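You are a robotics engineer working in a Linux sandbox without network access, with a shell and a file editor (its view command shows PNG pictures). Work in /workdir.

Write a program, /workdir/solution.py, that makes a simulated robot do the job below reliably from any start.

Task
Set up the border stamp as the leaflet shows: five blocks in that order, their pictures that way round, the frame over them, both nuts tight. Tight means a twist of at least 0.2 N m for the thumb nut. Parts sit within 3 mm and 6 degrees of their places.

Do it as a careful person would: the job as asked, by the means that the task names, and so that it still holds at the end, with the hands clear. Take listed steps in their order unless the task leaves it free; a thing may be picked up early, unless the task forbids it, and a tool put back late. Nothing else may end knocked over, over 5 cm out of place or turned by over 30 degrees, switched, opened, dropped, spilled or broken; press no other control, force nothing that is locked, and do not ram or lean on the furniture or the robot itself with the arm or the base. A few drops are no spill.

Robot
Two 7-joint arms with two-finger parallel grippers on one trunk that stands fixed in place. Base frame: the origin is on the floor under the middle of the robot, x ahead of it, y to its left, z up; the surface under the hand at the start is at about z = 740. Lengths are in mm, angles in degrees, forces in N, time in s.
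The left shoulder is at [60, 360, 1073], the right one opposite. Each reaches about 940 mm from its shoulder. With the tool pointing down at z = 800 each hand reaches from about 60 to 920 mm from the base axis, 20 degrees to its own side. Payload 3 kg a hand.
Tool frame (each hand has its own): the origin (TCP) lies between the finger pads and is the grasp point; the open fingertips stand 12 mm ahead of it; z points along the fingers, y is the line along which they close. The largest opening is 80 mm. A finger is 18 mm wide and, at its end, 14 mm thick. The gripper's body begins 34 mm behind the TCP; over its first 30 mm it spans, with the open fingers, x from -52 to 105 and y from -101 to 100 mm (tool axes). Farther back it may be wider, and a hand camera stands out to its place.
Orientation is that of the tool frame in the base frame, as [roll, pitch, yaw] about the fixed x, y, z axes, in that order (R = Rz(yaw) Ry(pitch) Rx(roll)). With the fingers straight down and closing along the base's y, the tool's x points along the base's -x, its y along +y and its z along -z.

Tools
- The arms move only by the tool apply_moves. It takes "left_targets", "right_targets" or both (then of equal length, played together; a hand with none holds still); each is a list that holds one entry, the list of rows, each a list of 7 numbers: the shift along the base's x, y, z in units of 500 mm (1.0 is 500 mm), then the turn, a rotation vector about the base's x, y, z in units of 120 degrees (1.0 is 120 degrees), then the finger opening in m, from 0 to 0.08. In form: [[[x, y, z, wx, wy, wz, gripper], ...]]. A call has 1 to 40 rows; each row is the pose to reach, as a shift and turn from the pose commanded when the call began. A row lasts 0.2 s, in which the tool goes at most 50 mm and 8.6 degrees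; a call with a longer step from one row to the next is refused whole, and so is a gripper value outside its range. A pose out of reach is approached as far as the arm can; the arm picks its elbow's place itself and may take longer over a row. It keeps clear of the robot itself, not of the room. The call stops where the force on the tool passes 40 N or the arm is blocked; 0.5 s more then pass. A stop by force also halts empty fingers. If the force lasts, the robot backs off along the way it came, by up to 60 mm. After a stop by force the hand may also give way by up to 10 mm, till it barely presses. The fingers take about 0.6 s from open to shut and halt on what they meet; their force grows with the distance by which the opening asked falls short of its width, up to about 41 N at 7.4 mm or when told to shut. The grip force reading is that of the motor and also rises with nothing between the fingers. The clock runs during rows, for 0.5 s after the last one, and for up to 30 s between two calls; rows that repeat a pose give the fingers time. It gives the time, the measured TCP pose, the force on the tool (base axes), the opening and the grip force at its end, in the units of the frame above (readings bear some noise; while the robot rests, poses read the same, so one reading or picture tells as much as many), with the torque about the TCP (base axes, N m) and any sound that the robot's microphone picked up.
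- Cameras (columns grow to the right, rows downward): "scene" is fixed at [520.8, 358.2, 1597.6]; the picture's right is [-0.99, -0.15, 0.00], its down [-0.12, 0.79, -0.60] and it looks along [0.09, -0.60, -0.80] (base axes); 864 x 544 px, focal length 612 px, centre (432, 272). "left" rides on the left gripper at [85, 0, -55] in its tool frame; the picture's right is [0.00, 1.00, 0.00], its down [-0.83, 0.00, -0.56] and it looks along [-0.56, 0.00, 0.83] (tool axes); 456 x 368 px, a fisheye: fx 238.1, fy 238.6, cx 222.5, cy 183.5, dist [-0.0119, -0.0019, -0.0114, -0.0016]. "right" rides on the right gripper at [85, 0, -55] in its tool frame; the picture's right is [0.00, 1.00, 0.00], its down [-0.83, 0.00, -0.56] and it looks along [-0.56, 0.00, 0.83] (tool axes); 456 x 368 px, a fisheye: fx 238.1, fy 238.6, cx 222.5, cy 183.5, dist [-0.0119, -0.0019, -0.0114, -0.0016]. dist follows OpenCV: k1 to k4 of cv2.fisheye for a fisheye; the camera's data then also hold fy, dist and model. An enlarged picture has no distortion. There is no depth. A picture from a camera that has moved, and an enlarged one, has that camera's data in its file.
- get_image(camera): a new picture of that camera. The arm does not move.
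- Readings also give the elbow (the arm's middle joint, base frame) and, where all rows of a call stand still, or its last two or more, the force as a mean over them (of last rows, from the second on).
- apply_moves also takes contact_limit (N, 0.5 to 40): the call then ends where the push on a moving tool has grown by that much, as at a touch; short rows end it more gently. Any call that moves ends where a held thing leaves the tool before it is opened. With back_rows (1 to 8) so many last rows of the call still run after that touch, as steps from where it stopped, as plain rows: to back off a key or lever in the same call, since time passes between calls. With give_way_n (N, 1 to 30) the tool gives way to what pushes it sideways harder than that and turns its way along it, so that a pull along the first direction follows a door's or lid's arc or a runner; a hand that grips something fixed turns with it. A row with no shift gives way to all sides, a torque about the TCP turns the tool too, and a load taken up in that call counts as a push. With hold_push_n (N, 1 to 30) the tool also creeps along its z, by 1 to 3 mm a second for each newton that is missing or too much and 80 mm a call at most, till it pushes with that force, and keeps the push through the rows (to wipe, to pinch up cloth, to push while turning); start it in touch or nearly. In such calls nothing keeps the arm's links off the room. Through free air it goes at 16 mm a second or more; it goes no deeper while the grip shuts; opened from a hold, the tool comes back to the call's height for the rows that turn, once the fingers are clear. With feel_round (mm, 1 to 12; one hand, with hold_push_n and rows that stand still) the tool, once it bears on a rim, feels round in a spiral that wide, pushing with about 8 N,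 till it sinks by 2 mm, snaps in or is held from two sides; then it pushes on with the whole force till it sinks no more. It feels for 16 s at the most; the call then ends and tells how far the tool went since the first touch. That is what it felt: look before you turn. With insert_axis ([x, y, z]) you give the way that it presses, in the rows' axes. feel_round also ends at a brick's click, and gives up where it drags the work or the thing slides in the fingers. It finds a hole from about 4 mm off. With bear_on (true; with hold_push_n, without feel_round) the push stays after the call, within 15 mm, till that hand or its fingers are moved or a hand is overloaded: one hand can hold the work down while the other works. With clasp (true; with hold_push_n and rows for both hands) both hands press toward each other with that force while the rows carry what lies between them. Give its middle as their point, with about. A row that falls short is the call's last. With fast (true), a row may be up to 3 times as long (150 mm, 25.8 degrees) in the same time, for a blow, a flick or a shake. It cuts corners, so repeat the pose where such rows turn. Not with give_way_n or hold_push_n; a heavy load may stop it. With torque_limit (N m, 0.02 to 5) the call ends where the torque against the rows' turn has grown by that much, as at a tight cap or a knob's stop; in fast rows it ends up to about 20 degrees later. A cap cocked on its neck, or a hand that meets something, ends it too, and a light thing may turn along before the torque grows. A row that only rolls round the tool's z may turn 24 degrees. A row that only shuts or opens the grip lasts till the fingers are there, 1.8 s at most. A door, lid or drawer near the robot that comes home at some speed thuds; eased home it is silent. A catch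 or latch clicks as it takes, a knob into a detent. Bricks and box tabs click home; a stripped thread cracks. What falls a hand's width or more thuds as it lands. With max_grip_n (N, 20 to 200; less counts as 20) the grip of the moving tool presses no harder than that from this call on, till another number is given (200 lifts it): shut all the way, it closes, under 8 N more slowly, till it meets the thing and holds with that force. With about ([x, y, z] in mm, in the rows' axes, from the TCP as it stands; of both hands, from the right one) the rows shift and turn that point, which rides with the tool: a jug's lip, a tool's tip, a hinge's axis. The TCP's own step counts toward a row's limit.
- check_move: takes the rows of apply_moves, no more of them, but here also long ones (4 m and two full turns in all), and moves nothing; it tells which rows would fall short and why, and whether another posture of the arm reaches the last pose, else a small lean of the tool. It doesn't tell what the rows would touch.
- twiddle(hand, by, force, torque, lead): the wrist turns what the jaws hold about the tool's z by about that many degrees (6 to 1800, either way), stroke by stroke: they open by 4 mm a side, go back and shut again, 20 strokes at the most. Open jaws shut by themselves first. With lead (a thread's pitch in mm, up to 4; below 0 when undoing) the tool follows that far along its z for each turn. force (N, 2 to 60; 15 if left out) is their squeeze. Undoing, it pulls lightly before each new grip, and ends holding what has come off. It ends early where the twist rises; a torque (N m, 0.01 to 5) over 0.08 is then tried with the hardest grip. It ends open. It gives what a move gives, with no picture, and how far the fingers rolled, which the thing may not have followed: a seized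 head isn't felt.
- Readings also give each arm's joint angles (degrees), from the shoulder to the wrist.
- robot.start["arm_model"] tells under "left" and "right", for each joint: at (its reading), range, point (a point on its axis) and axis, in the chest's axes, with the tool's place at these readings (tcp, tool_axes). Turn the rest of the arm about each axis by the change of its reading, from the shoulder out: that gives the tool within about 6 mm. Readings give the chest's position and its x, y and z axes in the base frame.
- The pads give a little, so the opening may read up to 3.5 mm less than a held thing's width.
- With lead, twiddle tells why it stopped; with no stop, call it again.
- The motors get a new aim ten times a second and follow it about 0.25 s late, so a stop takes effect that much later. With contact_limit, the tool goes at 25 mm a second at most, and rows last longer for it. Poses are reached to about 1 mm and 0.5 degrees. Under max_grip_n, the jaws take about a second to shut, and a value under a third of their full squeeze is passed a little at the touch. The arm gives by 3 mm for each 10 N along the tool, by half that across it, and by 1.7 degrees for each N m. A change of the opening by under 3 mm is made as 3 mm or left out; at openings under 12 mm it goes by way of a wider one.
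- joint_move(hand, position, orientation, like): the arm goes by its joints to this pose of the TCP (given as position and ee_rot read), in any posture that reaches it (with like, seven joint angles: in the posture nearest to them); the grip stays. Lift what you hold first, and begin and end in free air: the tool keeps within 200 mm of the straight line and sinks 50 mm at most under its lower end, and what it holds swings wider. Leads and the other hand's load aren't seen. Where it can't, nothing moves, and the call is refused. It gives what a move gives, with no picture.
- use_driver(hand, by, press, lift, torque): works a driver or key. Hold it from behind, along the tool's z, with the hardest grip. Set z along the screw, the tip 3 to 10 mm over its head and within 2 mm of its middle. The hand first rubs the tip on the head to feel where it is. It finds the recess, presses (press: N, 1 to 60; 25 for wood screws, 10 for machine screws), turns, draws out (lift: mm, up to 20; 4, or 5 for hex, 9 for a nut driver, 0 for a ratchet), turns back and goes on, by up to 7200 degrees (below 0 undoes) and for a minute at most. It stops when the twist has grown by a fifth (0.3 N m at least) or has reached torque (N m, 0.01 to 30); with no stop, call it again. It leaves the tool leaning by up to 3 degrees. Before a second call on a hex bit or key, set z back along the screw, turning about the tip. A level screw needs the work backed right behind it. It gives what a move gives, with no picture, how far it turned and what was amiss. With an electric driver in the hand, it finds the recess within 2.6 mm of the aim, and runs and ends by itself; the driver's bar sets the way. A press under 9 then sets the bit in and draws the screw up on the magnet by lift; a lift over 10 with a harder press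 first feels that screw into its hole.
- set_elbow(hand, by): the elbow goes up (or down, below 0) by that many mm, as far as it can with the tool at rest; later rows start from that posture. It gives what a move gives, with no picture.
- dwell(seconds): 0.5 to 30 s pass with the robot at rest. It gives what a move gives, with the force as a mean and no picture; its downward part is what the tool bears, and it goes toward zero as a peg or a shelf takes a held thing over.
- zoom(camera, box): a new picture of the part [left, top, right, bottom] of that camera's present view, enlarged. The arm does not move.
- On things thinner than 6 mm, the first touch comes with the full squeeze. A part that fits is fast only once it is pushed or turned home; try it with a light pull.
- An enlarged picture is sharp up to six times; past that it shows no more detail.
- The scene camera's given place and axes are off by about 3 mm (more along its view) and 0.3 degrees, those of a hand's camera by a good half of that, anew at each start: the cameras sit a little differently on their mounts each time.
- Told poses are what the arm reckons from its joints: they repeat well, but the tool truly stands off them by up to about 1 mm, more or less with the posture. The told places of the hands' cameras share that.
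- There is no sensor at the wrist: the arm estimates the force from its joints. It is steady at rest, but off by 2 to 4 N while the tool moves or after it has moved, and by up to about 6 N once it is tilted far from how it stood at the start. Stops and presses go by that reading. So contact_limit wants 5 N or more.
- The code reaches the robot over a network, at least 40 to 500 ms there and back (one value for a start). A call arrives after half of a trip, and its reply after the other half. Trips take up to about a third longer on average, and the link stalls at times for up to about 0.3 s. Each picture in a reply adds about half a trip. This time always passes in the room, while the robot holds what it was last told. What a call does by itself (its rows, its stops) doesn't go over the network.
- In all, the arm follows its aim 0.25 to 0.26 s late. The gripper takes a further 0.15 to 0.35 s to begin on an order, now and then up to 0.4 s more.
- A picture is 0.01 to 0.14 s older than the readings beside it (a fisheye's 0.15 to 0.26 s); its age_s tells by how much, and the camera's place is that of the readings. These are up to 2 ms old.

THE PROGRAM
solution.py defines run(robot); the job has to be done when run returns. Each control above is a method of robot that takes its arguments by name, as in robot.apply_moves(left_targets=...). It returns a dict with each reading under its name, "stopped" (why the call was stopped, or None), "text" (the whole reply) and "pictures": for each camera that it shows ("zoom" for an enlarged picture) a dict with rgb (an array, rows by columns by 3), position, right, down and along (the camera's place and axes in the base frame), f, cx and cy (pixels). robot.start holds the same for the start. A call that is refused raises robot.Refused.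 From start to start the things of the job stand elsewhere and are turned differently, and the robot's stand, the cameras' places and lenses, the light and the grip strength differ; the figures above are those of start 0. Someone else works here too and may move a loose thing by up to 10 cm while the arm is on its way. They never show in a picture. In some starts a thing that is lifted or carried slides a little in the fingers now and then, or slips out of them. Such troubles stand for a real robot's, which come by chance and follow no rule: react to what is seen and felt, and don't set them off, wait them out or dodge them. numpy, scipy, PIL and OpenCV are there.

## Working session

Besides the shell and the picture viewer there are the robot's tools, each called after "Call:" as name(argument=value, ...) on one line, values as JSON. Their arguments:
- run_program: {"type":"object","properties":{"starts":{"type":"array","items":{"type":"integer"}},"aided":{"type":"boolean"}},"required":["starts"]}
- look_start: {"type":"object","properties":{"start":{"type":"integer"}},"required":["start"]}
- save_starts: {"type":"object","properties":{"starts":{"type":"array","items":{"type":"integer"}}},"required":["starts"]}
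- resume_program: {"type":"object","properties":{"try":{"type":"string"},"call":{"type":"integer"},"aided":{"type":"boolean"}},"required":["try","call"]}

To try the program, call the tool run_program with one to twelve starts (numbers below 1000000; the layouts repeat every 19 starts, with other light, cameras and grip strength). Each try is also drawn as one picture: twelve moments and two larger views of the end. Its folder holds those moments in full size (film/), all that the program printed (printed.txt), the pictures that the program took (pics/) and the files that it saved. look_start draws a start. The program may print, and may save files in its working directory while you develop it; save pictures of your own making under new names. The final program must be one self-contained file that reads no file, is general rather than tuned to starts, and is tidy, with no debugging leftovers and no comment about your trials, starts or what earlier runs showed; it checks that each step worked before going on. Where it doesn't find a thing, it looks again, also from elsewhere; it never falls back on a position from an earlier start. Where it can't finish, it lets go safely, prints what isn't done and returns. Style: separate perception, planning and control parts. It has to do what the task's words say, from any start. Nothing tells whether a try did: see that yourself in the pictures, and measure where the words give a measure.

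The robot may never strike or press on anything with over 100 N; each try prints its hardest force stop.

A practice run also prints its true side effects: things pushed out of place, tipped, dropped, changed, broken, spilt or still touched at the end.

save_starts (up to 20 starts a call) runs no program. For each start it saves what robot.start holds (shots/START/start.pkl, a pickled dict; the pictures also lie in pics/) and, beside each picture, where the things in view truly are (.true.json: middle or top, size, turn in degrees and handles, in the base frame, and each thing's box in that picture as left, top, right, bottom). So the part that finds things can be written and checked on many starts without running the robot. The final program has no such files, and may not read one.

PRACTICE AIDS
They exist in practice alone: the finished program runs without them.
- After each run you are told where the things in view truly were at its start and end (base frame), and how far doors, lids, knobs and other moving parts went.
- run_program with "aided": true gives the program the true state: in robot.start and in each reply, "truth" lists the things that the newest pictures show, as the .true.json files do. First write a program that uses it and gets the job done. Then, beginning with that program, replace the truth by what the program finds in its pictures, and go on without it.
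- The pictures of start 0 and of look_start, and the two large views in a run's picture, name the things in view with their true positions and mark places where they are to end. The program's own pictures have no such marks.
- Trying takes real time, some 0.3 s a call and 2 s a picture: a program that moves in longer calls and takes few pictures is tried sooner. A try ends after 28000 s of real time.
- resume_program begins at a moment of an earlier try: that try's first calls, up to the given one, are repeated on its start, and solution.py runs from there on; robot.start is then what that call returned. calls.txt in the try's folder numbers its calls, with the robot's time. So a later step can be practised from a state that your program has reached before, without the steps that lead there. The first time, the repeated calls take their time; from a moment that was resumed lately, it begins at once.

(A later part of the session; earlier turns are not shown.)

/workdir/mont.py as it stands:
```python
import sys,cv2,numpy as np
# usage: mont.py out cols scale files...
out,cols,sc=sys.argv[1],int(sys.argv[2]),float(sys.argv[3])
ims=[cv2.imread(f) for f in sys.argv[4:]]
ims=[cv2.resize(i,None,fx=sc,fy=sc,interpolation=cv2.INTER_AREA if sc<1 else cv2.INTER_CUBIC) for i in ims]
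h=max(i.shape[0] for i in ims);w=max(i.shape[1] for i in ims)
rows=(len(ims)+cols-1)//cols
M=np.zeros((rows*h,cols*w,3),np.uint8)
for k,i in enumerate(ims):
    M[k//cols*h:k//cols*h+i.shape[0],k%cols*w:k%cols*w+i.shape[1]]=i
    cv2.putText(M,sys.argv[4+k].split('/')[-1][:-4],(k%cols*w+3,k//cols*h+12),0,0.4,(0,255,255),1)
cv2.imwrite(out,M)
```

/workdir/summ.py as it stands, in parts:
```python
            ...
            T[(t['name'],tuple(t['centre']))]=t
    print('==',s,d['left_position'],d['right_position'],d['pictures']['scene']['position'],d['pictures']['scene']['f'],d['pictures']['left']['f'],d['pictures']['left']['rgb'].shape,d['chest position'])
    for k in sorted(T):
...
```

View /workdir/pics/a.png

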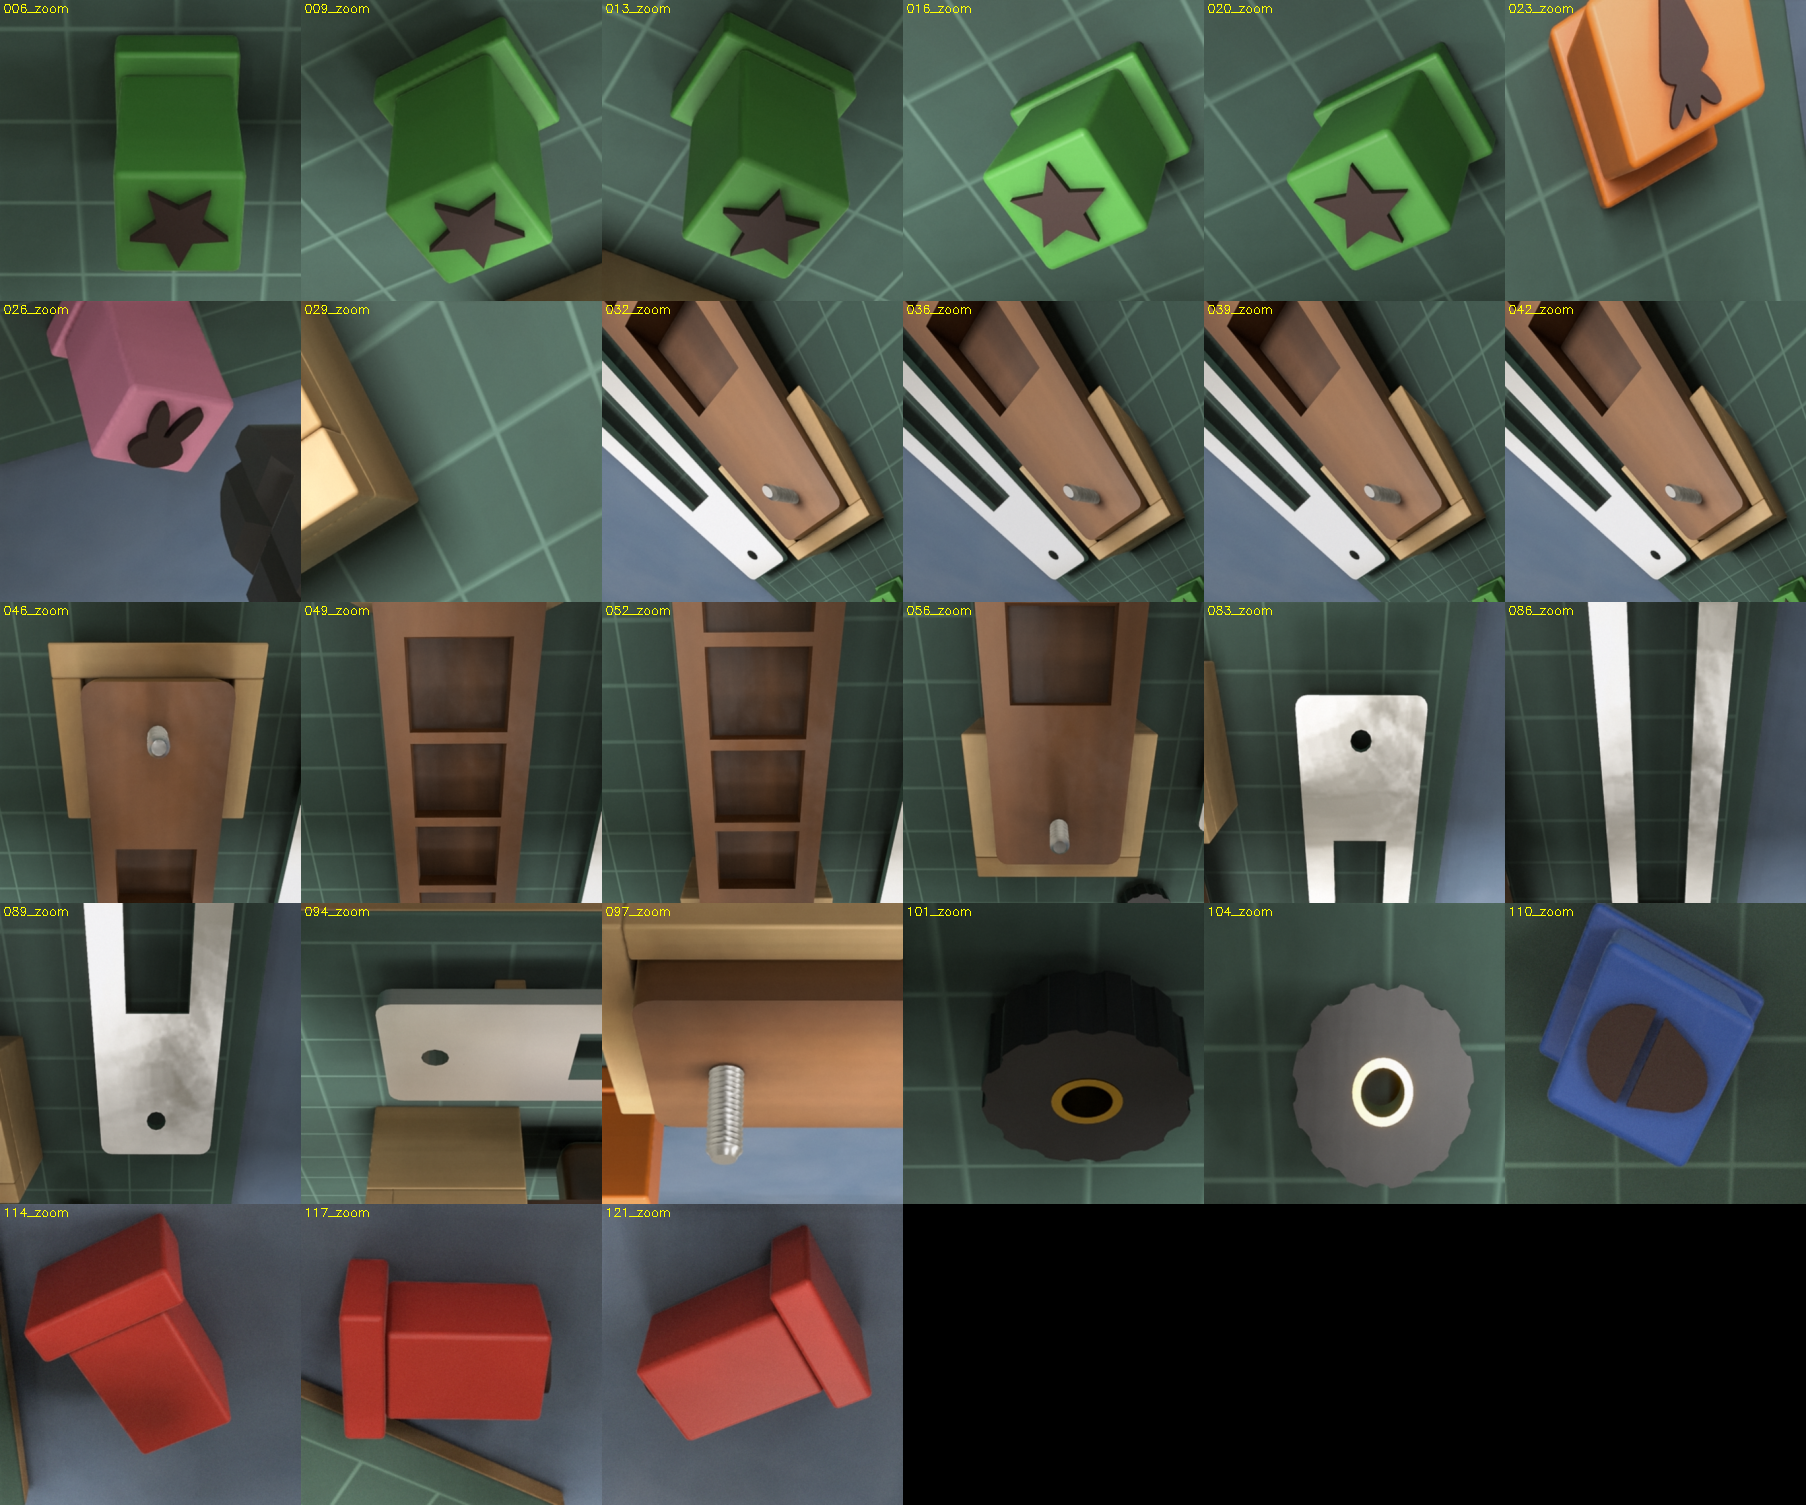

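```bash
mkdir -p /workdir/dev; cd /workdir; cat > dev/util.py <<'E'
import json,glob,cv2,numpy as np
from scipy.spatial.transform import Rotation as Rot
def load(f):
    d=json.load(open(f[:-4]+'.json'))
    d={k:(np.array(v) if isinstance(v,list) else v) for k,v in d.items()}
    d['rgb']=cv2.imread(f)[...,::-1].copy();return d
E
cat > dev/fitgeo.py <<'E'
import sys;sys.path.insert(0,'dev')
from util import *
from scipy.optimize import least_squares
from scipy import ndimage as ni
from scipy.spatial import ConvexHull
import itertools
SG=np.array(list(itertools.product([-1,1],repeat=3)))
def cam(c,he):
    R=np.c_[c['right'],c['down'],c['along']];u,_,vt=np.linalg.svd(R);R=u@vt
    return c['position']+R@he[:3],R@Rot.from_rotvec(he[3:6],degrees=True).as_matrix()
def pr(c,he,P):
    o,R=cam(c,he);q=(P-o)@R
    return np.stack([c['cx']+c['f']*q[...,0]/q[...,2],c['cy']+c['f']*q[...,1]/q[...,2]],-1)
sph=Rot.random(400,random_state=1).apply([0,0,1.])
def hull(c,he,R,t,lo,hi,r):
    cen=(lo+hi)/2;h=(hi-lo)/2-r
    P=(cen+SG*h)[:,None]+r*sph
    uv=pr(c,he,P.reshape(-1,3)@R.T+t);H=ConvexHull(uv);return H.equations
D='runs/009_start13/pics/'
views=[load(D+f'{k:03d}_zoom.png') for k in (6,9,13,16,20)]
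pts=[]
for v in views:
    a=v['rgb'].astype(float)+3;s=a[...,1]-a[...,2]*1.25
    s=ni.gaussian_filter(s,0.7)
    m=(np.log(a[...,1]/a[...,2])>0.5)
    m=ni.binary_fill_holes(ni.binary_closing(m,iterations=3));l,n=ni.label(m);m=l==np.argmax(np.bincount(l.ravel())[1:])+1
    cn=max(cv2.findContours(m.astype('u1'),cv2.RETR_EXTERNAL,cv2.CHAIN_APPROX_NONE)[0],key=len)[:,0].astype(float)
    cs=ni.gaussian_filter1d(cn,3,axis=0,mode='wrap');tt=np.roll(cs,-1,0)-np.roll(cs,1,0);n=np.c_[-tt[:,1],tt[:,0]];n/=np.linalg.norm(n,axis=1)[:,None]
    o=np.arange(-5,5.01,.25);Q=cs[:,None]+o[None,:,None]*n[:,None]
    pf=ni.map_coordinates(s,[Q[...,1],Q[...,0]],order=1);g=np.abs(np.gradient(pf,axis=1));k=g.argmax(1)
    pts.append((cs+o[k][:,None]*n)[::3])
for off in (0,0.5):
  def res(x):
    R=Rot.from_euler('z',x[3],degrees=True).as_matrix();t=x[:3];he=x[4:10]
    fx,fy,fh,bx,by,bh,r=x[10:]
    out=[]
    for v,p in zip(views,pts):
        d=[]
        for lo,hi in (([-fx/2,-fy/2,0],[fx/2,fy/2,fh]),([-bx/2,-by/2,2],[bx/2,by/2,bh])):
            e=hull(v,he,R,t,np.array(lo),np.array(hi),r);d.append(((p+off)@e[:,:2].T+e[:,2]).max(1))
        out.append(np.minimum(*d))
    return np.concatenate(out+[he[:3]/1.5,he[3:]/.15,[(t[2]-747)/1]])
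  x0=np.array([703,-329,747,-90,0,0,0,0,0,0,22,28,7,20,20,37,1.])
  s=least_squares(res,x0,loss='soft_l1',diff_step=None,x_scale=1.0)
  print(off,np.round(s.x,2),np.median(np.abs(s.fun)))
E
python3 dev/fitgeo.py
```

```text
0 [ 7.0420e+02 -3.2800e+02  7.4829e+02 -9.0410e+01 -2.1300e+00  1.8900e+00
 -3.3400e+00  4.5000e-01 -4.1000e-01  4.0000e-01  2.2390e+01  2.8440e+01
  8.0700e+00  2.0050e+01  2.0160e+01  3.8610e+01  1.2500e+00] 0.5369284283086984
0.5 [ 7.0420e+02 -3.2800e+02  7.4829e+02 -9.0410e+01 -2.1400e+00  1.8400e+00
 -3.3400e+00  4.6000e-01 -4.3000e-01  4.0000e-01  2.2390e+01  2.8440e+01
  8.0700e+00  2.0050e+01  2.0160e+01  3.8600e+01  1.2500e+00] 0.5406160896377514
```

```bash
cd /workdir; cat >> dev/fitgeo.py <<'E'
np.set_printoptions(suppress=True,linewidth=150)
def res2(x):
    fx,fh,bx,by,bh,r=x[:6];fy=28;out=[]
    for k,(v,p) in enumerate(zip(views,pts)):
        y=x[6+6*k:12+6*k];R=Rot.from_rotvec(y[3:],degrees=True).as_matrix()@Rot.from_euler('z',-90,degrees=True).as_matrix();t=y[:3]+[703,-329,747]
        d=[]
        for lo,hi in (([-fx/2,-fy/2,0],[fx/2,fy/2,fh]),([-bx/2,-by/2,2],[bx/2,by/2,bh])):
            e=hull(v,np.zeros(6),R,t,np.array(lo),np.array(hi),r);d.append(((p+.5)@e[:,:2].T+e[:,2]).max(1))
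        out.append(np.minimum(*d))
    return np.concatenate(out)
s=least_squares(res2,np.r_[22,8,20,20,38,1,np.zeros(30)],loss='soft_l1',f_scale=0.5)
print(np.round(s.x[:6],2),np.median(np.abs(s.fun)));print(np.round(s.x[6:].reshape(-1,6),2))
for v in views: print(v['position'],v['along'],v['f'],v['cx'],v['cy'])
E
sed -i 's/^for off in (0,0.5):/for off in ():/' dev/fitgeo.py; python3 dev/fitgeo.py
```

```text
[21.95  7.99 19.78 19.77 37.73  1.11] 0.17718178813970553
[[ 1.59  4.29  0.5   0.13 -0.4   0.18]
 [-1.87  2.49  0.35  0.07  0.05  0.15]
 [-1.63 -0.89  0.56 -0.15  0.14  0.22]
 [ 3.83 -1.45 -0.02 -0.26 -0.26  0.13]
 [ 4.14 -1.36  0.09 -0.18 -0.26  0.14]]
[ 617.8 -327.9  890.1] [ 0.5629  0.0007 -0.8265] 1327.7 242.3 219.2
[ 655.  -411.8  882.6] [ 0.2835  0.4841 -0.8278] 1312.7 224.9 98.4
[ 752.3 -412.4  882.1] [-0.2854  0.4871 -0.8254] 1308.5 224.9 93.0
[ 761.9 -290.9  898. ] [-0.2379 -0.5107 -0.8262] 1186.8 558.5 452.5
[ 761.9 -290.6  897.9] [-0.2382 -0.5106 -0.8262] 1186.8 558.5 452.5
```

```bash
cd /workdir; cat > dev/rect.py <<'E'
import sys;sys.path.insert(0,'dev')
from util import *
from scipy import ndimage as ni
np.set_printoptions(suppress=True,linewidth=170,precision=2)
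D='runs/009_start13/pics/'
# camera offset from the star fits: p_i = p + Rcam_i d
V=[load(D+f'{k:03d}_zoom.png') for k in (6,9,13,16,20)]
Pi=np.array([[1.59,4.29,.5],[-1.87,2.49,.35],[-1.63,-.89,.56],[3.83,-1.45,-.02],[4.14,-1.36,.09]])
A=np.vstack([np.c_[np.eye(3),np.c_[v['right'],v['down'],v['along']]] for v in V]+[[0,0,1,0,0,0]])
x=np.linalg.lstsq(A,np.r_[Pi.ravel(),0],rcond=None)[0];print(x,(A@x)[:-1]-Pi.ravel());d=x[3:]
def rect(k,z,xs,ys):
    c=load(D+f'{k:03d}_zoom.png');R=np.c_[c['right'],c['down'],c['along']];o=c['position']-R@d
    X,Y=np.meshgrid(xs,ys,indexing='ij');q=(np.stack([X,Y,X*0+z],-1)-o)@R
    u=c['cx']+c['f']*q[...,0]/q[...,2]-.5;v=c['cy']+c['f']*q[...,1]/q[...,2]-.5
    return cv2.remap(c['rgb'],u.astype('f4'),v.astype('f4'),cv2.INTER_CUBIC)
def edges(p,t,th=0.02):
    g=ni.gaussian_filter1d(np.log(p+10),1.5,order=1);a=np.abs(g)
    return [(round(float(t[i]),1),round(float(g[i])*100)) for i in range(1,len(a)-1) if a[i]>a[i-1] and a[i]>=a[i+1] and a[i]>th]
xs=np.arange(660,736,.1);ys=np.arange(-275,-25,.1)
for z in (789,):
  for k in (46,49,52,56):
    im=rect(k,z,xs,ys).astype(float)[...,0]
    print(k,'along',edges(im[(xs>702)&(xs<708)].mean(0),ys,.01))
    y={46:-205,49:-175,52:-123,56:-97}[k]
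    print(k,'across',edges(im[:,(ys>y-4)&(ys<y+4)].mean(1),xs,.01))
xs=np.arange(580,650,.1)
for k in (83,86,89):
    im=rect(k,762,xs,ys).astype(float)[...,0]
    print(k,'along',edges(im[(xs>615.5)&(xs<616.5)].mean(0),ys))
    y={83:-205,86:-149,89:-97}[k]
    print(k,'across',edges(im[:,(ys>y-4)&(ys<y+4)].mean(1),xs))
xs=np.arange(630,680,.1);ys=np.arange(-15,35,.1)
im=rect(104,761,xs,ys).astype(float)[...,0]
print(edges(im[(xs>652.5)&(xs<653.5)].mean(0),ys),edges(im[:,(ys>9.5)&(ys<10.5)].mean(1),xs))
xs=np.arange(655,741,.25);ys=np.arange(-280,-18,.25)
cv2.imwrite('pics/a.png',np.vstack([np.where(rect(46,789,xs,ys)>0,rect(46,789,xs,ys),rect(56,789,xs,ys))])[...,::-1])
E
python3 dev/rect.py
```

```text
[ 1.14  0.51 -0.    3.45  0.49 -0.03] [-0.08 -0.33 -0.21  0.23  0.09 -0.05 -0.41 -0.   -0.25  0.28  0.16  0.31 -0.03  0.07  0.2 ]
46 along [(-271.0, 30), (-263.0, -7), (-262.5, 5), (-261.8, 6), (-209.9, -9), (-202.6, -1), (-193.8, -1), (-193.2, -2), (-192.4, -1), (-188.1, 1), (-186.8, -39)]
46 across [(662.2, 5), (662.9, -5), (676.4, 4), (684.3, -11), (685.3, -3), (686.1, 2), (687.3, 1), (713.8, 6), (721.7, -8), (722.2, 1), (722.7, -4)]
49 along [(-218.5, 68), (-211.2, -12), (-190.0, -1), (-189.4, -2), (-188.4, 3), (-187.8, 16), (-184.6, -13), (-166.8, -1), (-163.9, -3), (-163.3, 1), (-161.2, 15), (-158.0, -12), (-149.5, -1), (-140.5, -1), (-139.0, -1), (-138.5, 1), (-136.5, 1), (-135.6, 1), (-134.7, 13), (-131.4, -7), (-126.6, -52)]
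49 across [(662.2, 5), (662.9, -5), (676.7, 13), (684.5, -11), (685.4, -3), (686.2, 2), (687.2, 1), (712.6, -2), (713.3, 4), (714.0, 8), (721.8, -12), (722.5, -5)]
52 along [(-168.9, 56), (-163.3, -1), (-162.6, 16), (-159.4, -12), (-137.2, -3), (-136.6, 2), (-136.0, 16), (-132.7, -11), (-115.4, -1), (-112.2, -3), (-109.4, 15), (-106.1, -8), (-97.9, -1), (-97.3, -1), (-89.7, -1), (-87.2, -2), (-86.6, 1), (-84.7, 1), (-82.8, 16), (-76.2, -56)]
52 across [(662.3, 5), (663.0, -4), (676.9, 14), (684.7, -11), (685.6, -3), (686.6, 2), (712.7, -2), (713.5, 4), (714.3, 11), (722.1, -16), (722.8, -4)]
56 along [(-107.6, 58), (-107.2, -4), (-106.2, 2), (-85.7, -1), (-84.8, -4), (-84.1, 17), (-32.4, 6), (-27.2, -16)]
56 across [(660.3, 7), (662.6, 5), (663.3, -5), (676.8, 14), (684.6, -10), (685.6, -1), (686.2, 1), (687.1, 1), (712.9, -3), (714.1, 13), (721.9, -19), (722.4, 2), (722.9, -4)]
83 along [(-269.0, 4), (-268.4, -3), (-268.0, -3), (-262.2, 36), (-251.3, -39), (-250.8, 2), (-250.3, -4), (-247.7, -2), (-246.6, -3), (-245.8, 18), (-244.9, 31), (-211.0, -23), (-197.3, 3), (-196.1, -3), (-181.7, -41)]
83 across [(583.5, -4), (591.7, 5), (592.6, -5), (595.0, 21), (606.7, -28), (609.7, 5), (610.6, -3), (627.4, 25), (639.0, -25), (645.6, 4), (646.4, -4)]
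86 along [(-199.8, 39), (-188.3, 3), (-187.2, -3), (-170.4, 3), (-169.3, -3), (-152.5, 4), (-151.3, -3), (-134.5, 3), (-133.4, -3), (-116.6, 3), (-115.4, -3), (-98.7, 2), (-97.3, -4), (-95.7, -20)]
86 across [(583.6, -3), (591.8, 5), (592.6, -4), (595.2, 24), (606.8, -26), (609.8, 4), (610.6, -3), (627.6, 29), (639.2, -28), (645.7, 4), (646.5, -4)]
89 along [(-114.1, 41), (-107.9, 3), (-106.7, -4), (-90.0, 3), (-88.7, -4), (-86.3, -3), (-85.5, 39), (-51.6, -28), (-46.9, 4), (-45.1, 26), (-34.2, -23)]
89 across [(583.7, -3), (592.0, 5), (592.8, -5), (595.4, 27), (606.9, -31), (610.0, 4), (610.8, -3), (627.8, 33), (639.3, -27), (645.9, 4), (646.8, -5)]
[(-7.4, 2), (-7.2, 2), (-6.4, -4), (-2.4, 12), (6.1, 16), (7.6, -22), (11.3, -3), (13.0, 21), (14.6, -12), (23.6, -10), (28.2, -55)] [(632.4, 54), (641.7, 12), (649.9, 17), (651.3, -28), (656.0, 2), (657.5, 27), (658.9, -17), (667.0, -8), (670.1, -52)]
```

```bash
cd /workdir; sed -i 's/for z in (789,)/for z in (792,)/' dev/rect.py; cat >> dev/rect.py <<'E'
xs=np.arange(688,708,.05);ys=np.arange(-259,-239,.05)
a=rect(46,809,xs,ys);b=rect(46,792,xs,ys)
# vertical plane through the stud
c=load(D+'097_zoom.png');R=np.c_[c['right'],c['down'],c['along']];o=c['position']-R@d
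Zs,Y=np.meshgrid(np.arange(812,788,-.06),ys,indexing='ij');q=(np.stack([Y*0+699.3,Y,Zs],-1)-o)@R
e=cv2.remap(c['rgb'],(c['cx']+c['f']*q[...,0]/q[...,2]-.5).astype('f4'),(c['cy']+c['f']*q[...,1]/q[...,2]-.5).astype('f4'),cv2.INTER_CUBIC)
f=cv2.resize(cv2.imread(D+'049_zoom.png')[30:230,120:350],(460,400),interpolation=cv2.INTER_CUBIC)[...,::-1]
M=np.hstack([a,b,e[:400],f]).copy()
for t in range(0,400,100):
    M[t,:800]=(0,255,0);M[:,t]=(0,255,0);M[:,400+t]=(0,255,0);M[:,800+t]=(0,255,0)
for z in (810,805,800,795,790): M[int((812-z)/.06),800:1200]=(0,255,0)
cv2.imwrite('pics/a.png',M[...,::-1])
E
python3 dev/rect.py | head -9 | cut -c1-330
```

```text
[ 1.14  0.51 -0.    3.45  0.49 -0.03] [-0.08 -0.33 -0.21  0.23  0.09 -0.05 -0.41 -0.   -0.25  0.28  0.16  0.31 -0.03  0.07  0.2 ]
46 along [(-270.9, 30), (-263.2, -7), (-262.7, 5), (-262.0, 6), (-211.3, -9), (-204.2, -1), (-195.6, -1), (-195.0, -2), (-194.3, -1), (-190.0, 1), (-188.8, -39)]
46 across [(663.1, 5), (663.8, -5), (677.1, 5), (684.7, -11), (685.7, -3), (686.5, 1), (687.6, 1), (713.6, 7), (721.2, -8), (721.7, 1), (722.2, -5)]
49 along [(-218.2, 69), (-211.1, -12), (-189.8, -2), (-188.9, 3), (-188.3, 16), (-185.1, -14), (-175.6, -1), (-167.8, -1), (-165.0, -3), (-164.4, 1), (-162.3, 16), (-159.1, -12), (-150.9, -1), (-142.1, -1), (-140.6, -1), (-138.2, 1), (-137.3, 1), (-136.4, 14), (-133.2, -7), (-128.5, -53)]
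49 across [(663.1, 5), (663.8, -5), (677.3, 13), (684.9, -11), (685.8, -3), (686.6, 1), (687.6, 1), (712.3, -2), (713.1, 4), (713.7, 9), (721.4, -12), (722.0, -5), (735.7, 3)]
52 along [(-168.6, 56), (-163.1, -1), (-162.4, 16), (-159.3, -12), (-139.1, -1), (-138.3, -1), (-137.7, -3), (-137.1, 2), (-136.5, 17), (-133.3, -12), (-116.4, -1), (-113.3, -3), (-110.5, 16), (-107.3, -8), (-99.3, -1), (-98.8, -1), (-91.2, -1), (-88.8, -2), (-88.3, 1), (-86.4, 1), (-84.5, 16), (-78.1, -60)]
52 across [(663.3, 5), (664.0, -4), (677.5, 14), (685.1, -11), (686.0, -3), (687.0, 2), (712.5, -2), (713.3, 5), (714.0, 11), (721.6, -16), (722.3, -4)]
56 along [(-107.4, 59), (-106.9, -4), (-106.0, 2), (-85.9, -2), (-85.1, -4), (-84.4, 18), (-33.9, 6), (-28.9, -16)]
56 across [(660.7, 12), (663.6, 5), (664.3, -5), (677.4, 14), (685.1, -10), (686.0, -1), (686.6, 1), (687.5, 1), (712.7, -3), (713.9, 13), (721.5, -20), (722.0, 2), (722.4, -4)]
```

View /workdir/pics/a.png

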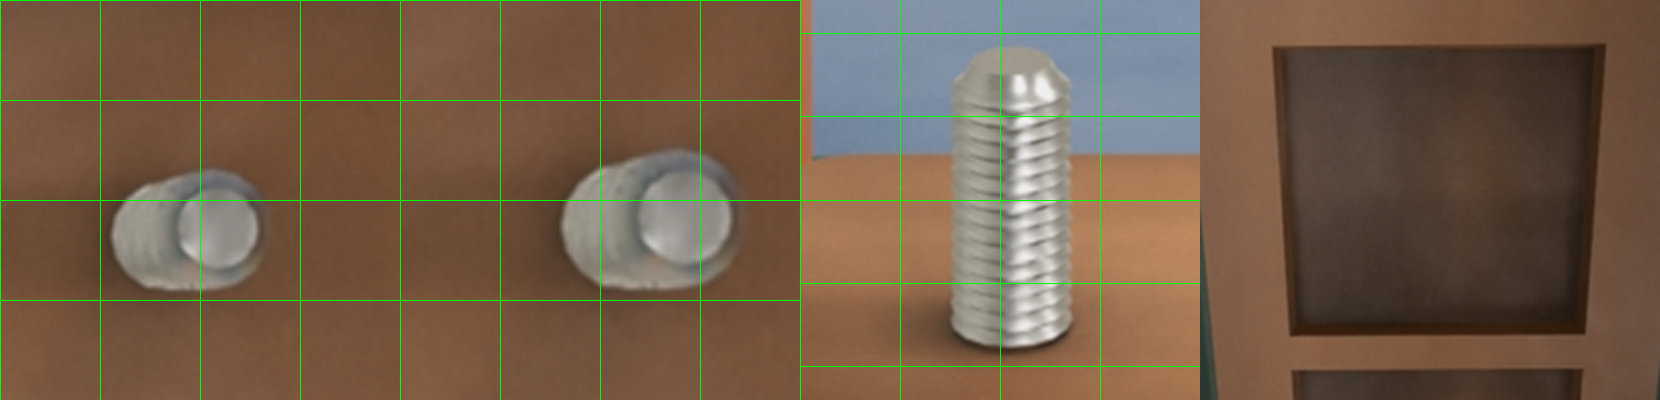

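```bash
mkdir -p /workdir/src; cd /workdir
cat > src/p1_geometry.py <<'E'


# ======================================================================================
# Geometry: poses are 4 x 4 matrices, lengths are in mm and angles in degrees
# ======================================================================================

X, Y, Z = np.eye(3)
CORNERS = np.array(list(itertools.product((-1.0, 1.0), repeat=3)))


def pose_of(axes=None, place=None):
    pose = np.eye(4)
    if axes is not None:
        pose[:3, :3] = axes
    if place is not None:
        pose[:3, 3] = place
    return pose


def shift(x=0.0, y=0.0, z=0.0):
    return pose_of(place=(x, y, z))


def turn(axis, angle):
    return pose_of(cv2.Rodrigues(np.radians(angle) * np.asarray(axis, float))[0])


def invert(pose):
    return pose_of(pose[:3, :3].T, -pose[:3, :3].T @ pose[:3, 3])


def carry(pose, points):
    """Points given in the frame `pose`, expressed in the frame that it is given in."""
    return np.asarray(points, float) @ pose[:3, :3].T + pose[:3, 3]


def unit(vectors):
    return vectors / np.maximum(np.linalg.norm(vectors, axis=-1, keepdims=True), 1e-12)


def wrap(angle):
    return (angle + 180.0) % 360.0 - 180.0


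def rotation_vector(axes):
    return Rotation.from_matrix(axes[:3, :3]).as_rotvec(degrees=True)


def angle_between(a, b):
    return float(np.degrees(np.arccos(np.clip(unit(a) @ unit(b), -1.0, 1.0))))


def heading(vector):
    return float(np.degrees(np.arctan2(vector[1], vector[0])))


def swing(a, b):
    """The shortest turn that takes direction a to direction b."""
    return turn(unit(np.cross(a, b)), angle_between(a, b))


def turned_in_place(pose, rotation):
    return pose_of(rotation[:3, :3] @ pose[:3, :3], pose[:3, 3])


def levelled(pose):
    return turned_in_place(pose, swing(pose[:3, 2], Z))


def pose_gap(a, b):
    """Distance and angle between two poses."""
    return (float(np.linalg.norm(a[:3, 3] - b[:3, 3])),
            float(np.linalg.norm(rotation_vector(a[:3, :3] @ b[:3, :3].T))))


class Boxes:
    """A set of oriented boxes."""

    def __init__(self, poses=(), halves=()):
        self.poses = np.reshape(np.asarray(poses, float), (-1, 4, 4))
        self.halves = np.reshape(np.asarray(halves, float), (-1, 3))

    @classmethod
    def spanning(cls, *spans):
        """Boxes along the axes, each given as (x from, x to, y from, y to, z from, z to)."""
        spans = np.reshape(np.asarray(spans, float), (-1, 3, 2))
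        return cls([shift(*middle) for middle in spans.mean(2)], np.ptp(spans, axis=2) / 2)

    def __add__(self, other):
        return Boxes(np.concatenate([self.poses, other.poses]),
                     np.concatenate([self.halves, other.halves]))

    def at(self, pose):
        return Boxes(pose @ self.poses, self.halves)

    def corners(self):
        local = CORNERS[None] * self.halves[:, None]
        return np.einsum("nij,nkj->nki", self.poses[:, :3, :3], local) + self.poses[:, None, :3, 3]

    def clearance(self, other):
        """The least gap to the other boxes along their separating axes; negative in overlap."""
        if not len(self.poses) or not len(other.poses):
            return np.inf
        apart = other.poses[None, :, :3, 3] - self.poses[:, None, :3, 3]
        mine = self.poses[:, None, :3, :3].swapaxes(-1, -2)
        theirs = other.poses[None, :, :3, :3].swapaxes(-1, -2)
        mine, theirs = np.broadcast_arrays(mine, theirs)
        crossed = np.cross(mine[:, :, :, None], theirs[:, :, None]).reshape(*apart.shape[:2], 9, 3)
        axes = np.concatenate([mine, theirs, unit(crossed + 1e-9)], axis=2)
        reach = (np.abs(axes @ mine.swapaxes(-1, -2)) * self.halves[:, None, None]).sum(-1)
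        reach += (np.abs(axes @ theirs.swapaxes(-1, -2)) * other.halves[None, :, None]).sum(-1)
        return float((np.abs((axes * apart[:, :, None]).sum(-1)) - reach).max(-1).min())

    def distance(self, points):
        """How far each point lies outside the nearest box."""
        if not len(self.poses):
            return np.full(len(points), np.inf)
        local = (points[None] - self.poses[:, None, :3, 3]) @ self.poses[:, :3, :3]
        return np.linalg.norm(np.maximum(np.abs(local) - self.halves[:, None], 0), axis=2).min(0)

    def hide(self, eye, points, spare=0.5):
        """Which points lie behind a box as seen from the eye, by more than `spare`."""
        if not len(self.poses):
            return np.zeros(len(points), bool)
        length = np.linalg.norm(points - eye, axis=1)
        origin = (eye - self.poses[:, None, :3, 3]) @ self.poses[:, :3, :3]
        rays = unit(points - eye)[None] @ self.poses[:, :3, :3] + 1e-12
        low, high = ((side * self.halves[:, None] - origin) / rays for side in (-1, 1))
        enter, leave = np.minimum(low, high).max(2), np.maximum(low, high).min(2)
        return ((enter < leave) & (enter > 0) & (enter < length - spare)).any(0)
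E
cat > src/p0_head.py <<'E'
"""Sets up the border stamp as its leaflet shows."""

import itertools
from dataclasses import dataclass

import cv2
import numpy as np
from scipy import ndimage
from scipy.spatial.transform import Rotation
E
cat > dev/kin_test.py <<'E'
import sys,pickle,time
exec(open('src/p0_head.py').read()+open('src/p1_geometry.py').read()+open('src/p4_arm.py').read())
np.set_printoptions(suppress=True,linewidth=170,precision=1)
d=pickle.load(open('shots/13/start.pkl','rb'))
K=ArmModel(d,'right');KL=ArmModel(d,'left')
print(K.forward([8.1, 30.1, 5.9, 90.9, -8.9, 45.0, 18.5])[0],'780.2, -200.1, 1000.3')
t=time.time()
for p,yaw,tilt in [((698,-149,811),90,0),((698,-97,811),-90,0),((850,-148,760),0,0),((850,-148,760),0,-20),((430,-100,770),0,-55),((430,-100,770),90,-55),((430,-100,770),-90,-55),((430,-100,770),180,-55),((430,-100,770),0,55),((430,-100,770),90,55),((780,-200,1000),0,-15)]:
    T=shift(*p)@turn(Z,yaw)@turn(Y,tilt)@DOWN
    print(p,yaw,tilt,K.solve(T),KL.solve(T))
print((time.time()-t)/22)
E
cat > src/p4_arm.py <<'E'


# ======================================================================================
# Planning: the arms
# ======================================================================================

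DOWN = pose_of(np.diag([-1.0, 1.0, -1.0]))  # fingers down, camera on the robot's side
FINGERTIP = 12.0                            # ahead of the TCP
CAMERA_MOUNT = np.array([85.0, 0.0, -55.0])
GRIPPER_BODY = Boxes.spanning(
    (-22, 22, -101, 101, -60, -34), (-29, 29, -103, 103, -112, -60), (-52, -29, -17, 17, -82, -45),
    (79, 110, -17, 17, -82, -48), (29, 85, -8, 8, -97, -68), (-45, 45, -100, 90, -150, -108),
    (-45, 45, -45, 45, -260, -150))


def finger_boxes(opening):
    """Both fingers in the tool frame: the pad and two steps of the slanting shank."""
    spans = []
    for side in (-1, 1):
        for half, inner, outer, low, high in ((9, 0, 14, -6, FINGERTIP), (10, 7, 20, -15, -6),
                                              (11, 10, 26, -34, -15)):
            spans.append((-half, half, side * (opening / 2 + inner), side * (opening / 2 + outer),
                          low, high))
    return Boxes.spanning(*spans)


class ArmModel:
    """Kinematics of one arm, to tell which poses it reaches with its elbow up."""

    STRETCH = 706.0      # shoulder to wrist, a little short of straight
    JOINT_MARGIN = np.array([5, 5, 5, 5, 5, 8, 14.0])
    LINK_RADIUS = 62.0

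    def __init__(self, start, side):
        model = start["arm_model"][side]
        chest = pose_of(np.transpose(start["chest axes"]), start["chest position"])
        self.zero = np.array(model["at"], float)
        self.limits = np.array(model["range"], float)
        self.points = carry(chest, model["point"])
        self.axes = unit(np.array(model["axis"]) @ chest[:3, :3].T)
        self.tool = chest @ pose_of(np.transpose(model["tool_axes"]), model["tcp"])
        self.shoulder = self.points[0]

    def forward(self, joints):
        """The tool's pose, and a point and the axis of each joint."""
        chain, points, axes = np.eye(4), np.empty((7, 3)), np.empty((7, 3))
        for k, angle in enumerate(joints - self.zero):
            points[k], axes[k] = carry(chain, self.points[k]), chain[:3, :3] @ self.axes[k]
            step = turn(self.axes[k], angle)
            step[:3, 3] = self.points[k] - step[:3, :3] @ self.points[k]
            chain = chain @ step
        return chain @ self.tool, points, axes

    def _first_guess(self, target):
        joints = np.array([0.0, 20.0, 0.0, 100.0, 0.0, 60.0, 0.0])
        joints[0] = heading(target[:3, 3] - self.shoulder) * np.sign(self.axes[0, 2])
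        tool, _, axes = self.forward(joints)
        aligned = swing(tool[:3, 2], target[:3, 2]) @ tool
        joints[6] = rotation_vector(target[:3, :3] @ aligned[:3, :3].T) @ target[:3, 2]
        joints[6] *= np.sign(axes[6] @ tool[:3, 2])
        return joints

    def solve(self, target):
        """Joint angles for a pose, or None where it is not comfortably within reach."""
        if np.linalg.norm(carry(target, (0, 0, -207)) - self.shoulder) > self.STRETCH + 90:
            return None
        joints = self._first_guess(target)
        for _ in range(25):
            tool, points, axes = self.forward(joints)
            error = np.r_[(target[:3, 3] - tool[:3, 3]) / 300,
                          np.radians(rotation_vector(target[:3, :3] @ tool[:3, :3].T)),
                          -0.05 * np.radians(joints[2])]
            if np.abs(error[:6]).max() < 2e-3:
                break
            slopes = np.vstack([np.cross(axes, tool[:3, 3] - points).T / 300, axes.T,
                                0.05 * np.eye(7)[2]])
            step = np.linalg.solve(slopes.T @ slopes + 1e-3 * np.eye(7), slopes.T @ error)
            joints = joints + np.degrees(step) / max(1.0, np.abs(step).max() / 0.5)
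            joints[3] = max(joints[3], 30.0)
        else:
            return None
        middle = self.limits.mean(1)
        joints = middle + wrap(joints - middle)
        spare = np.ptp(self.limits, axis=1) / 2 - np.abs(joints - middle)
        if (spare < self.JOINT_MARGIN).any() or np.linalg.norm(points[4] - self.shoulder) > self.STRETCH:
            return None
        return joints

    def forearm_clearance(self, joints, obstacles):
        points = self.forward(joints)[1]
        return obstacles.distance(np.linspace(points[3], points[4], 6)).min() - self.LINK_RADIUS
E
python3 dev/kin_test.py
```

```text
[[  -1.     0.     0.3  780.2]
 [   0.     1.    -0.  -200.2]
 [  -0.3   -0.    -1.  1000.3]
 [   0.     0.     0.     1. ]] 780.2, -200.1, 1000.3
(698, -149, 811) 90 0 [ 18.3  41.4  -0.   97.9  -0.   40.7 -71.7] None
(698, -97, 811) -90 0 None [ 35.6  64.9  -0.   54.1  -0.   61.  -54.4]
(850, -148, 760) 0 0 None None
(850, -148, 760) 0 -20 [15.9 67.6 -0.9 63.6 -9.1 29.9 22.9] None
(430, -100, 770) 0 -55 [  45.1   24.8   -0.5  145.8 -130.    48.4 -188.6] None
(430, -100, 770) 90 -55 [  21.1   26.8    0.6  141.4  103.2   51.2 -166. ] None
(430, -100, 770) -90 -55 None [  43.2   36.3    2.1  121.4  118.7   40.5 -156.8]
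(430, -100, 770) 180 -55 [  25.9   43.4    0.1  105.6   21.2   83.5 -166.8] [  40.    60.     0.4   74.    31.7   92.9 -152.1]
(430, -100, 770) 0 55 [ 25.9  43.4   0.1 105.6  21.2  83.5  13.2] [40.  60.   0.4 74.  31.7 92.9 27.9]
(430, -100, 770) 90 55 [ 48.2  39.8  -0.1 113.3 -34.2  76.3 -18.1] [ 43.2  36.3   2.1 121.4 118.7  40.4  23.2]
(780, -200, 1000) 0 -15 [13.4 29.8 -0.4 91.3 -4.5 44.3 15.9] None
0.0013169050216674805
```

```bash
cd /workdir; python3 - <<'E'
s=open('src/p4_arm.py').read()
s=s.replace("""    JOINT_MARGIN = np.array([5, 5, 5, 5, 5, 8, 14.0])
""","""    JOINT_MARGIN = np.array([5, 5, 5, 5, 90, 40, 14.0])  # keeps the wrist from flipping, too
""")
s+='''

def stance_of(pose):
    """A tool pose as place, lean (a level rotation vector) and yaw, which blend well."""
    lean = swing(-Z, pose[:3, 2])
    return np.r_[pose[:3, 3], rotation_vector(lean)[:2], heading(-lean[:3, :3].T @ pose[:3, 0])]


def pose_from(stance):
    lean = np.r_[stance[3:5], 0.0]
    return shift(*stance[:3]) @ turn(unit(lean), np.linalg.norm(lean)) @ turn(Z, stance[5]) @ DOWN


def rows_between(stances, step=45.0):
    """Poses through the stances, close enough for one row each, with a pause at each corner."""
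    poses = []
    for a, b in zip(stances, stances[1:]):
        change = b - a
        turning = np.linalg.norm(change[3:5]) + abs(change[5])
        if np.linalg.norm(change[:3]) + turning < 0.01:
            continue
        count = int(np.ceil(max(np.linalg.norm(change[:3]) / step, turning / 8.0)))
        poses += poses[-1:] + [pose_from(a + change * k / count) for k in range(1, count + 1)]
    return poses or [pose_from(stances[-1])]


def plan_route(arm, pose, joints, target, shape, obstacles):
    """Rows that take the tool, of this shape, to the target in free air; None if there are none."""
    goal_joints = arm.solve(target)
    if goal_joints is None:
        return None
    first, last = stance_of(pose), stance_of(target)
    change = (goal_joints - joints) * np.sign(arm.axes[:, 2])
    expected = change[0] + change[2] + change[6]
    last[5] = first[5] + expected + wrap(last[5] - first[5] - expected)
    at_ends = min(shape.at(end).clearance(obstacles) for end in (pose, target))

    def drawn_back(stance, height, pull):
        moved = stance.copy()
        moved[2] = max(stance[2], height)
        moved[:2] -= pull * unit(stance[:2] - arm.shoulder[:2])
        return moved

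    ways = [[first, last]]
    for pull, rise in itertools.product((0, 90, 180), (130, 190)):
        height = TABLE_Z + rise
        ways.append([first, drawn_back(first, height, 0), drawn_back(first, height, pull),
                     drawn_back(last, height, pull), drawn_back(last, height, 0), last])
    for way in ways:
        rows = rows_between(way)
        fine = rows_between(way, step=15.0)
        wanted = [min(18.0, at_ends - 0.5 + 0.25 * min(pose_gap(row, pose)[0], pose_gap(row, target)[0]))
                  for row in fine]
        if any(shape.at(row).clearance(obstacles) < gap for row, gap in zip(fine, wanted)):
            continue
        if all(pose_gap(row, pose)[0] < 60 or arm.within_stretch(row) for row in rows):
            return rows
    return None
'''
s=s.replace('''    def solve(self, target):
        """Joint angles for a pose, or None where it is not comfortably within reach."""
        if np.linalg.norm(carry(target, (0, 0, -207)) - self.shoulder) > self.STRETCH + 90:
            return None
''','''    def within_stretch(self, target):
        """Whether the wrist, which sits behind and beside the tool's axis, is near enough."""
        behind = carry(target, (0, 0, -self.wrist_behind)) - self.shoulder
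        along = behind @ target[:3, 2]
        across = np.sqrt(behind @ behind - along ** 2) - self.wrist_beside
        return np.hypot(along, across) < self.STRETCH + 4

    def solve(self, target):
        """Joint angles for a pose, or None where it is not comfortably within reach."""
        if not self.within_stretch(target):
            return None
''').replace('''        self.shoulder = self.points[0]
''','''        self.shoulder = self.points[0]
        wrist = carry(invert(self.tool), self.points[5])
        self.wrist_behind, self.wrist_beside = -wrist[2], np.hypot(*wrist[:2])
''')
open('src/p4_arm.py','w').write(s)
E
cat > src/p2_parts.py <<'E'


# ======================================================================================
# The kit's dimensions
# ======================================================================================

TABLE_Z = 740.0
MAT_SIZE = (660.0, 240.0, 7.0)

# Block: origin under its foot, z toward the picture, y toward the picture's head.
BLOCK = Boxes.spanning((-11, 11, -14, 14, 0, 8), (-9.95, 9.95, -9.95, 9.95, 4, 37.8))
BLOCK_TOP, BLOCK_WIDTH, BLOCK_ROUNDING = 37.8, 20.0, 1.1

# Holder: origin in the middle of its top, x along it to the robot's right.
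HOLDER_SIZE, HOLDER_ABOVE_MAT = (228.0, 44.0), 45.0
POCKET_XS, POCKET_SIZE, POCKET_DEPTH = 26.0 * np.arange(-2, 3), (22.8, 28.8), 8.0
STUD_XS, STUD_RADIUS, STUD_HEIGHT, STUD_PITCH = (-100.0, 100.0), 3.0, 17.0, 1.0
HOLDER = Boxes.spanning(
    (-114, 114, -22, 22, -45, 0), (-125, -74, -33, 33, -45, -6), (74, 125, -33, 33, -45, -6),
    *[(x - 3, x + 3, -3, 3, 0, STUD_HEIGHT) for x in STUD_XS])

# Frame: origin in the middle of its underside, x along it.
FRAME_SIZE, FRAME_WINDOW, FRAME_HOLE_RADIUS = (228.0, 44.0, 5.0), (125.5, 20.8), 3.2
FRAME = Boxes.spanning((-114, 114, -22, 22, 0, 5))

# Nut: origin in the middle of its underside.
NUT_RADIUS, NUT_HEIGHT, NUT_RING = 13.2, 14.0, (3.0, 4.7)
NUT = Boxes([shift(z=7) @ turn(Z, angle) for angle in (0, 45, 90, 135)], [(12.6, 5.3, 7)] * 4)

# Leaflet: origin in the middle of its lower edge, x to the right, y up the sheet.
LEAFLET_SIZE, LEAFLET_LEAN = (420.0, 297.0), 63.0
LEAFLET = Boxes.spanning((-210, 210, 0, 297, -60, 0))
E
cat > build.py <<'E'
import sys,glob
extra=sys.argv[1:]
parts=sorted(glob.glob('src/p*.py'))
open('solution.py','w').write(''.join(open(p).read() for p in parts+extra))
E
cat > dev/collect.py <<'E'


import pickle
class DevHand:
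    def __init__(s,robot,side):
        s.robot=robot;s.side=side;s.arm=ArmModel(robot.start,side);s.read(robot.start);s.opening=80
    def read(s,r):
        s.pose=pose_of(Rotation.from_euler('xyz',r[s.side+'_ee_rot'],degrees=True).as_matrix(),r[s.side+'_position']);s.joints=np.array(r[s.side+'_joint angles']);s.r=r
    def follow(s,poses,**kw):
        while poses:
            n=min(len(poses),20 if len(poses)>22 else 22);base=s.pose
            rows=[[*map(float,(p[:3,3]-base[:3,3])/500),*map(float,rotation_vector(p[:3,:3]@base[:3,:3].T)/120),s.opening/1000] for p in poses[:n]]
            last=poses[n-1];poses=poses[n:]
            s.read(s.robot.apply_moves(**{s.side+'_targets':[rows]},**kw))
        return pose_gap(s.pose,last)
    def travel(s,T,obst,hold=2):
        rows=plan_route(s.arm,s.pose,s.joints,T,GRIPPER_BODY+finger_boxes(s.opening),obst)
        if rows is None: print('no route');return False
        g=s.follow(rows+[T]*hold);print(s.side,np.round(stance_of(T)),len(rows),np.round(g,1),s.joints,np.round(s.arm.solve(T)),s.r['stopped']);return True
def fproj(c,P):
    d=np.array(P,float)-c['position'];x,y,z=d@c['right'],d@c['down'],d@c['along']
    r=np.hypot(x,y);th=np.arctan2(r,z)
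    return np.array([c['cx']+c['f']*th*x/r,c['cy']+c['f']*th*y/r])
def run(robot):
    np.set_printoptions(suppress=True,linewidth=200)
    H={s:DevHand(robot,s) for s in ('right','left')}
    things={}
    def note(r):
        for t in r.get('truth',[]): things[(t['name'],tuple(np.round(np.array(t['centre'])/8)))]=t
    note(robot.start)
    fr=[t for t in things.values() if t['name']=='clamp frame'][0];kx,ky=fr['centre'][0]+82,fr['centre'][1]
    holder=shift(kx,ky,792)@turn(Z,-90)
    obst=Boxes.spanning((0,1200,-900,900,600,790))+HOLDER.at(holder)+LEAFLET.at(shift(kx+175,ky,740)@turn(Z,-90)@turn(X,63))+LEAFLET.at(shift(kx+175,ky-100,740)@turn(Z,-90)@turn(X,63))
    log=[]
    def raw(h,tag):
        r=robot.get_image(camera=h.side);note(r);log.append((tag,h.side,r['pictures'][h.side],h.pose));return r['pictures'][h.side]
    def zoom(h,P,size,tag):
        T=h.pose;c=dict(position=carry(T,CAMERA_MOUNT),right=T[:3,1],down=T[:3,:3]@[-.828,0,-.561],along=T[:3,:3]@[-.561,0,.828],f=238.1,cx=222.5,cy=183.5)
        half=238*size/2/np.linalg.norm(np.array(P)-c['position']);u=np.clip(fproj(c,P),half,[456-half,368-half])
        r=robot.zoom(camera=h.side,box=[int(u[0]-half),int(u[1]-half),int(u[0]+half),int(u[1]+half)]);note(r);log.append((tag,h.side,r['pictures']['zoom'],h.pose))
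    def view(h,P,size,tag,azs,dist=165,off=30,n=1):
        done=0
        for az in azs:
          for tilt in (0,-15,-28):
            R=turn(Z,az)@turn(Y,tilt)@DOWN
            d=R[:3,:3]@np.array([-np.sin(np.radians(off)),0,np.cos(np.radians(off))])
            T=pose_of(R[:3,:3],np.array(P)-d*dist-R[:3,:3]@CAMERA_MOUNT)
            if h.arm.solve(T) is None or (GRIPPER_BODY+finger_boxes(80)).at(T).clearance(obst)<12: continue
            if h.travel(T,obst): zoom(h,P,size,tag);done+=1;break
          if done>=n: return True
        return done>0
    R,L=H['right'],H['left']
    park=lambda h:h.travel(shift(380,400 if h.side=='left' else -420,1050)@DOWN,obst,0)
    for y in (0,170):
        L.travel(shift(kx-30,y,990)@turn(Y,15)@DOWN,obst);raw(L,'survey')
    park(L)
    for y in (ky-230,ky):
        R.travel(shift(kx-30,y,990)@turn(Y,15)@DOWN,obst);raw(R,'survey')
    R.travel(shift(kx+20,ky-100,990)@turn(Z,90)@DOWN,obst);raw(R,'survey')
    view(R,holder[:3,3],290,'holder',(90,0,-60),dist=260,off=20,n=3)
    view(R,fr['centre'],290,'frame',(0,),dist=260,off=20)
    rng=np.random.default_rng(int(robot.start['left_position'][0]*10))
    todo=[t for t in things.values() if 'block' in t['name'] or 'nut' in t['name']]
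    left=[]
    for t in sorted(todo,key=lambda t:t['centre'][1]):
        P=np.array(t['centre'])+rng.normal(0,4,3)
        if not view(R,P,95,t,rng.permutation([0,40,-40,80,-70]),n=2 if t['tilt'] else 1): left.append(t)
    lf=[t for t in things.values() if 'leaflet' in t['name']]
    R.travel(shift(kx+60,ky-60,960)@DOWN,obst);raw(R,'leaflet')
    lf=[t for t in things.values() if 'leaflet' in t['name']]
    if lf:
        c=np.array(lf[0]['centre']);Lf=shift(c[0],c[1],740)@turn(Z,lf[0]['yaw'])@shift(y=-96.5)@turn(X,63)
        view(R,carry(Lf,(125,60,0)),130,'panel',(0,),dist=230,off=45)
    park(R)
    for t in left: view(L,np.array(t['centre'])+rng.normal(0,4,3),95,t,rng.permutation([0,40,-40,-80]),n=2 if t['tilt'] else 1)
    park(L)
    r=robot.get_image(camera='scene');note(r);log.append(('scene','scene',r['pictures']['scene'],None))
    pickle.dump((log,list(things.values())),open('log.pkl','wb'))
E
python3 build.py dev/collect.py; python3 -c "exec(open('solution.py').read())"
```

```text
(no output)
```

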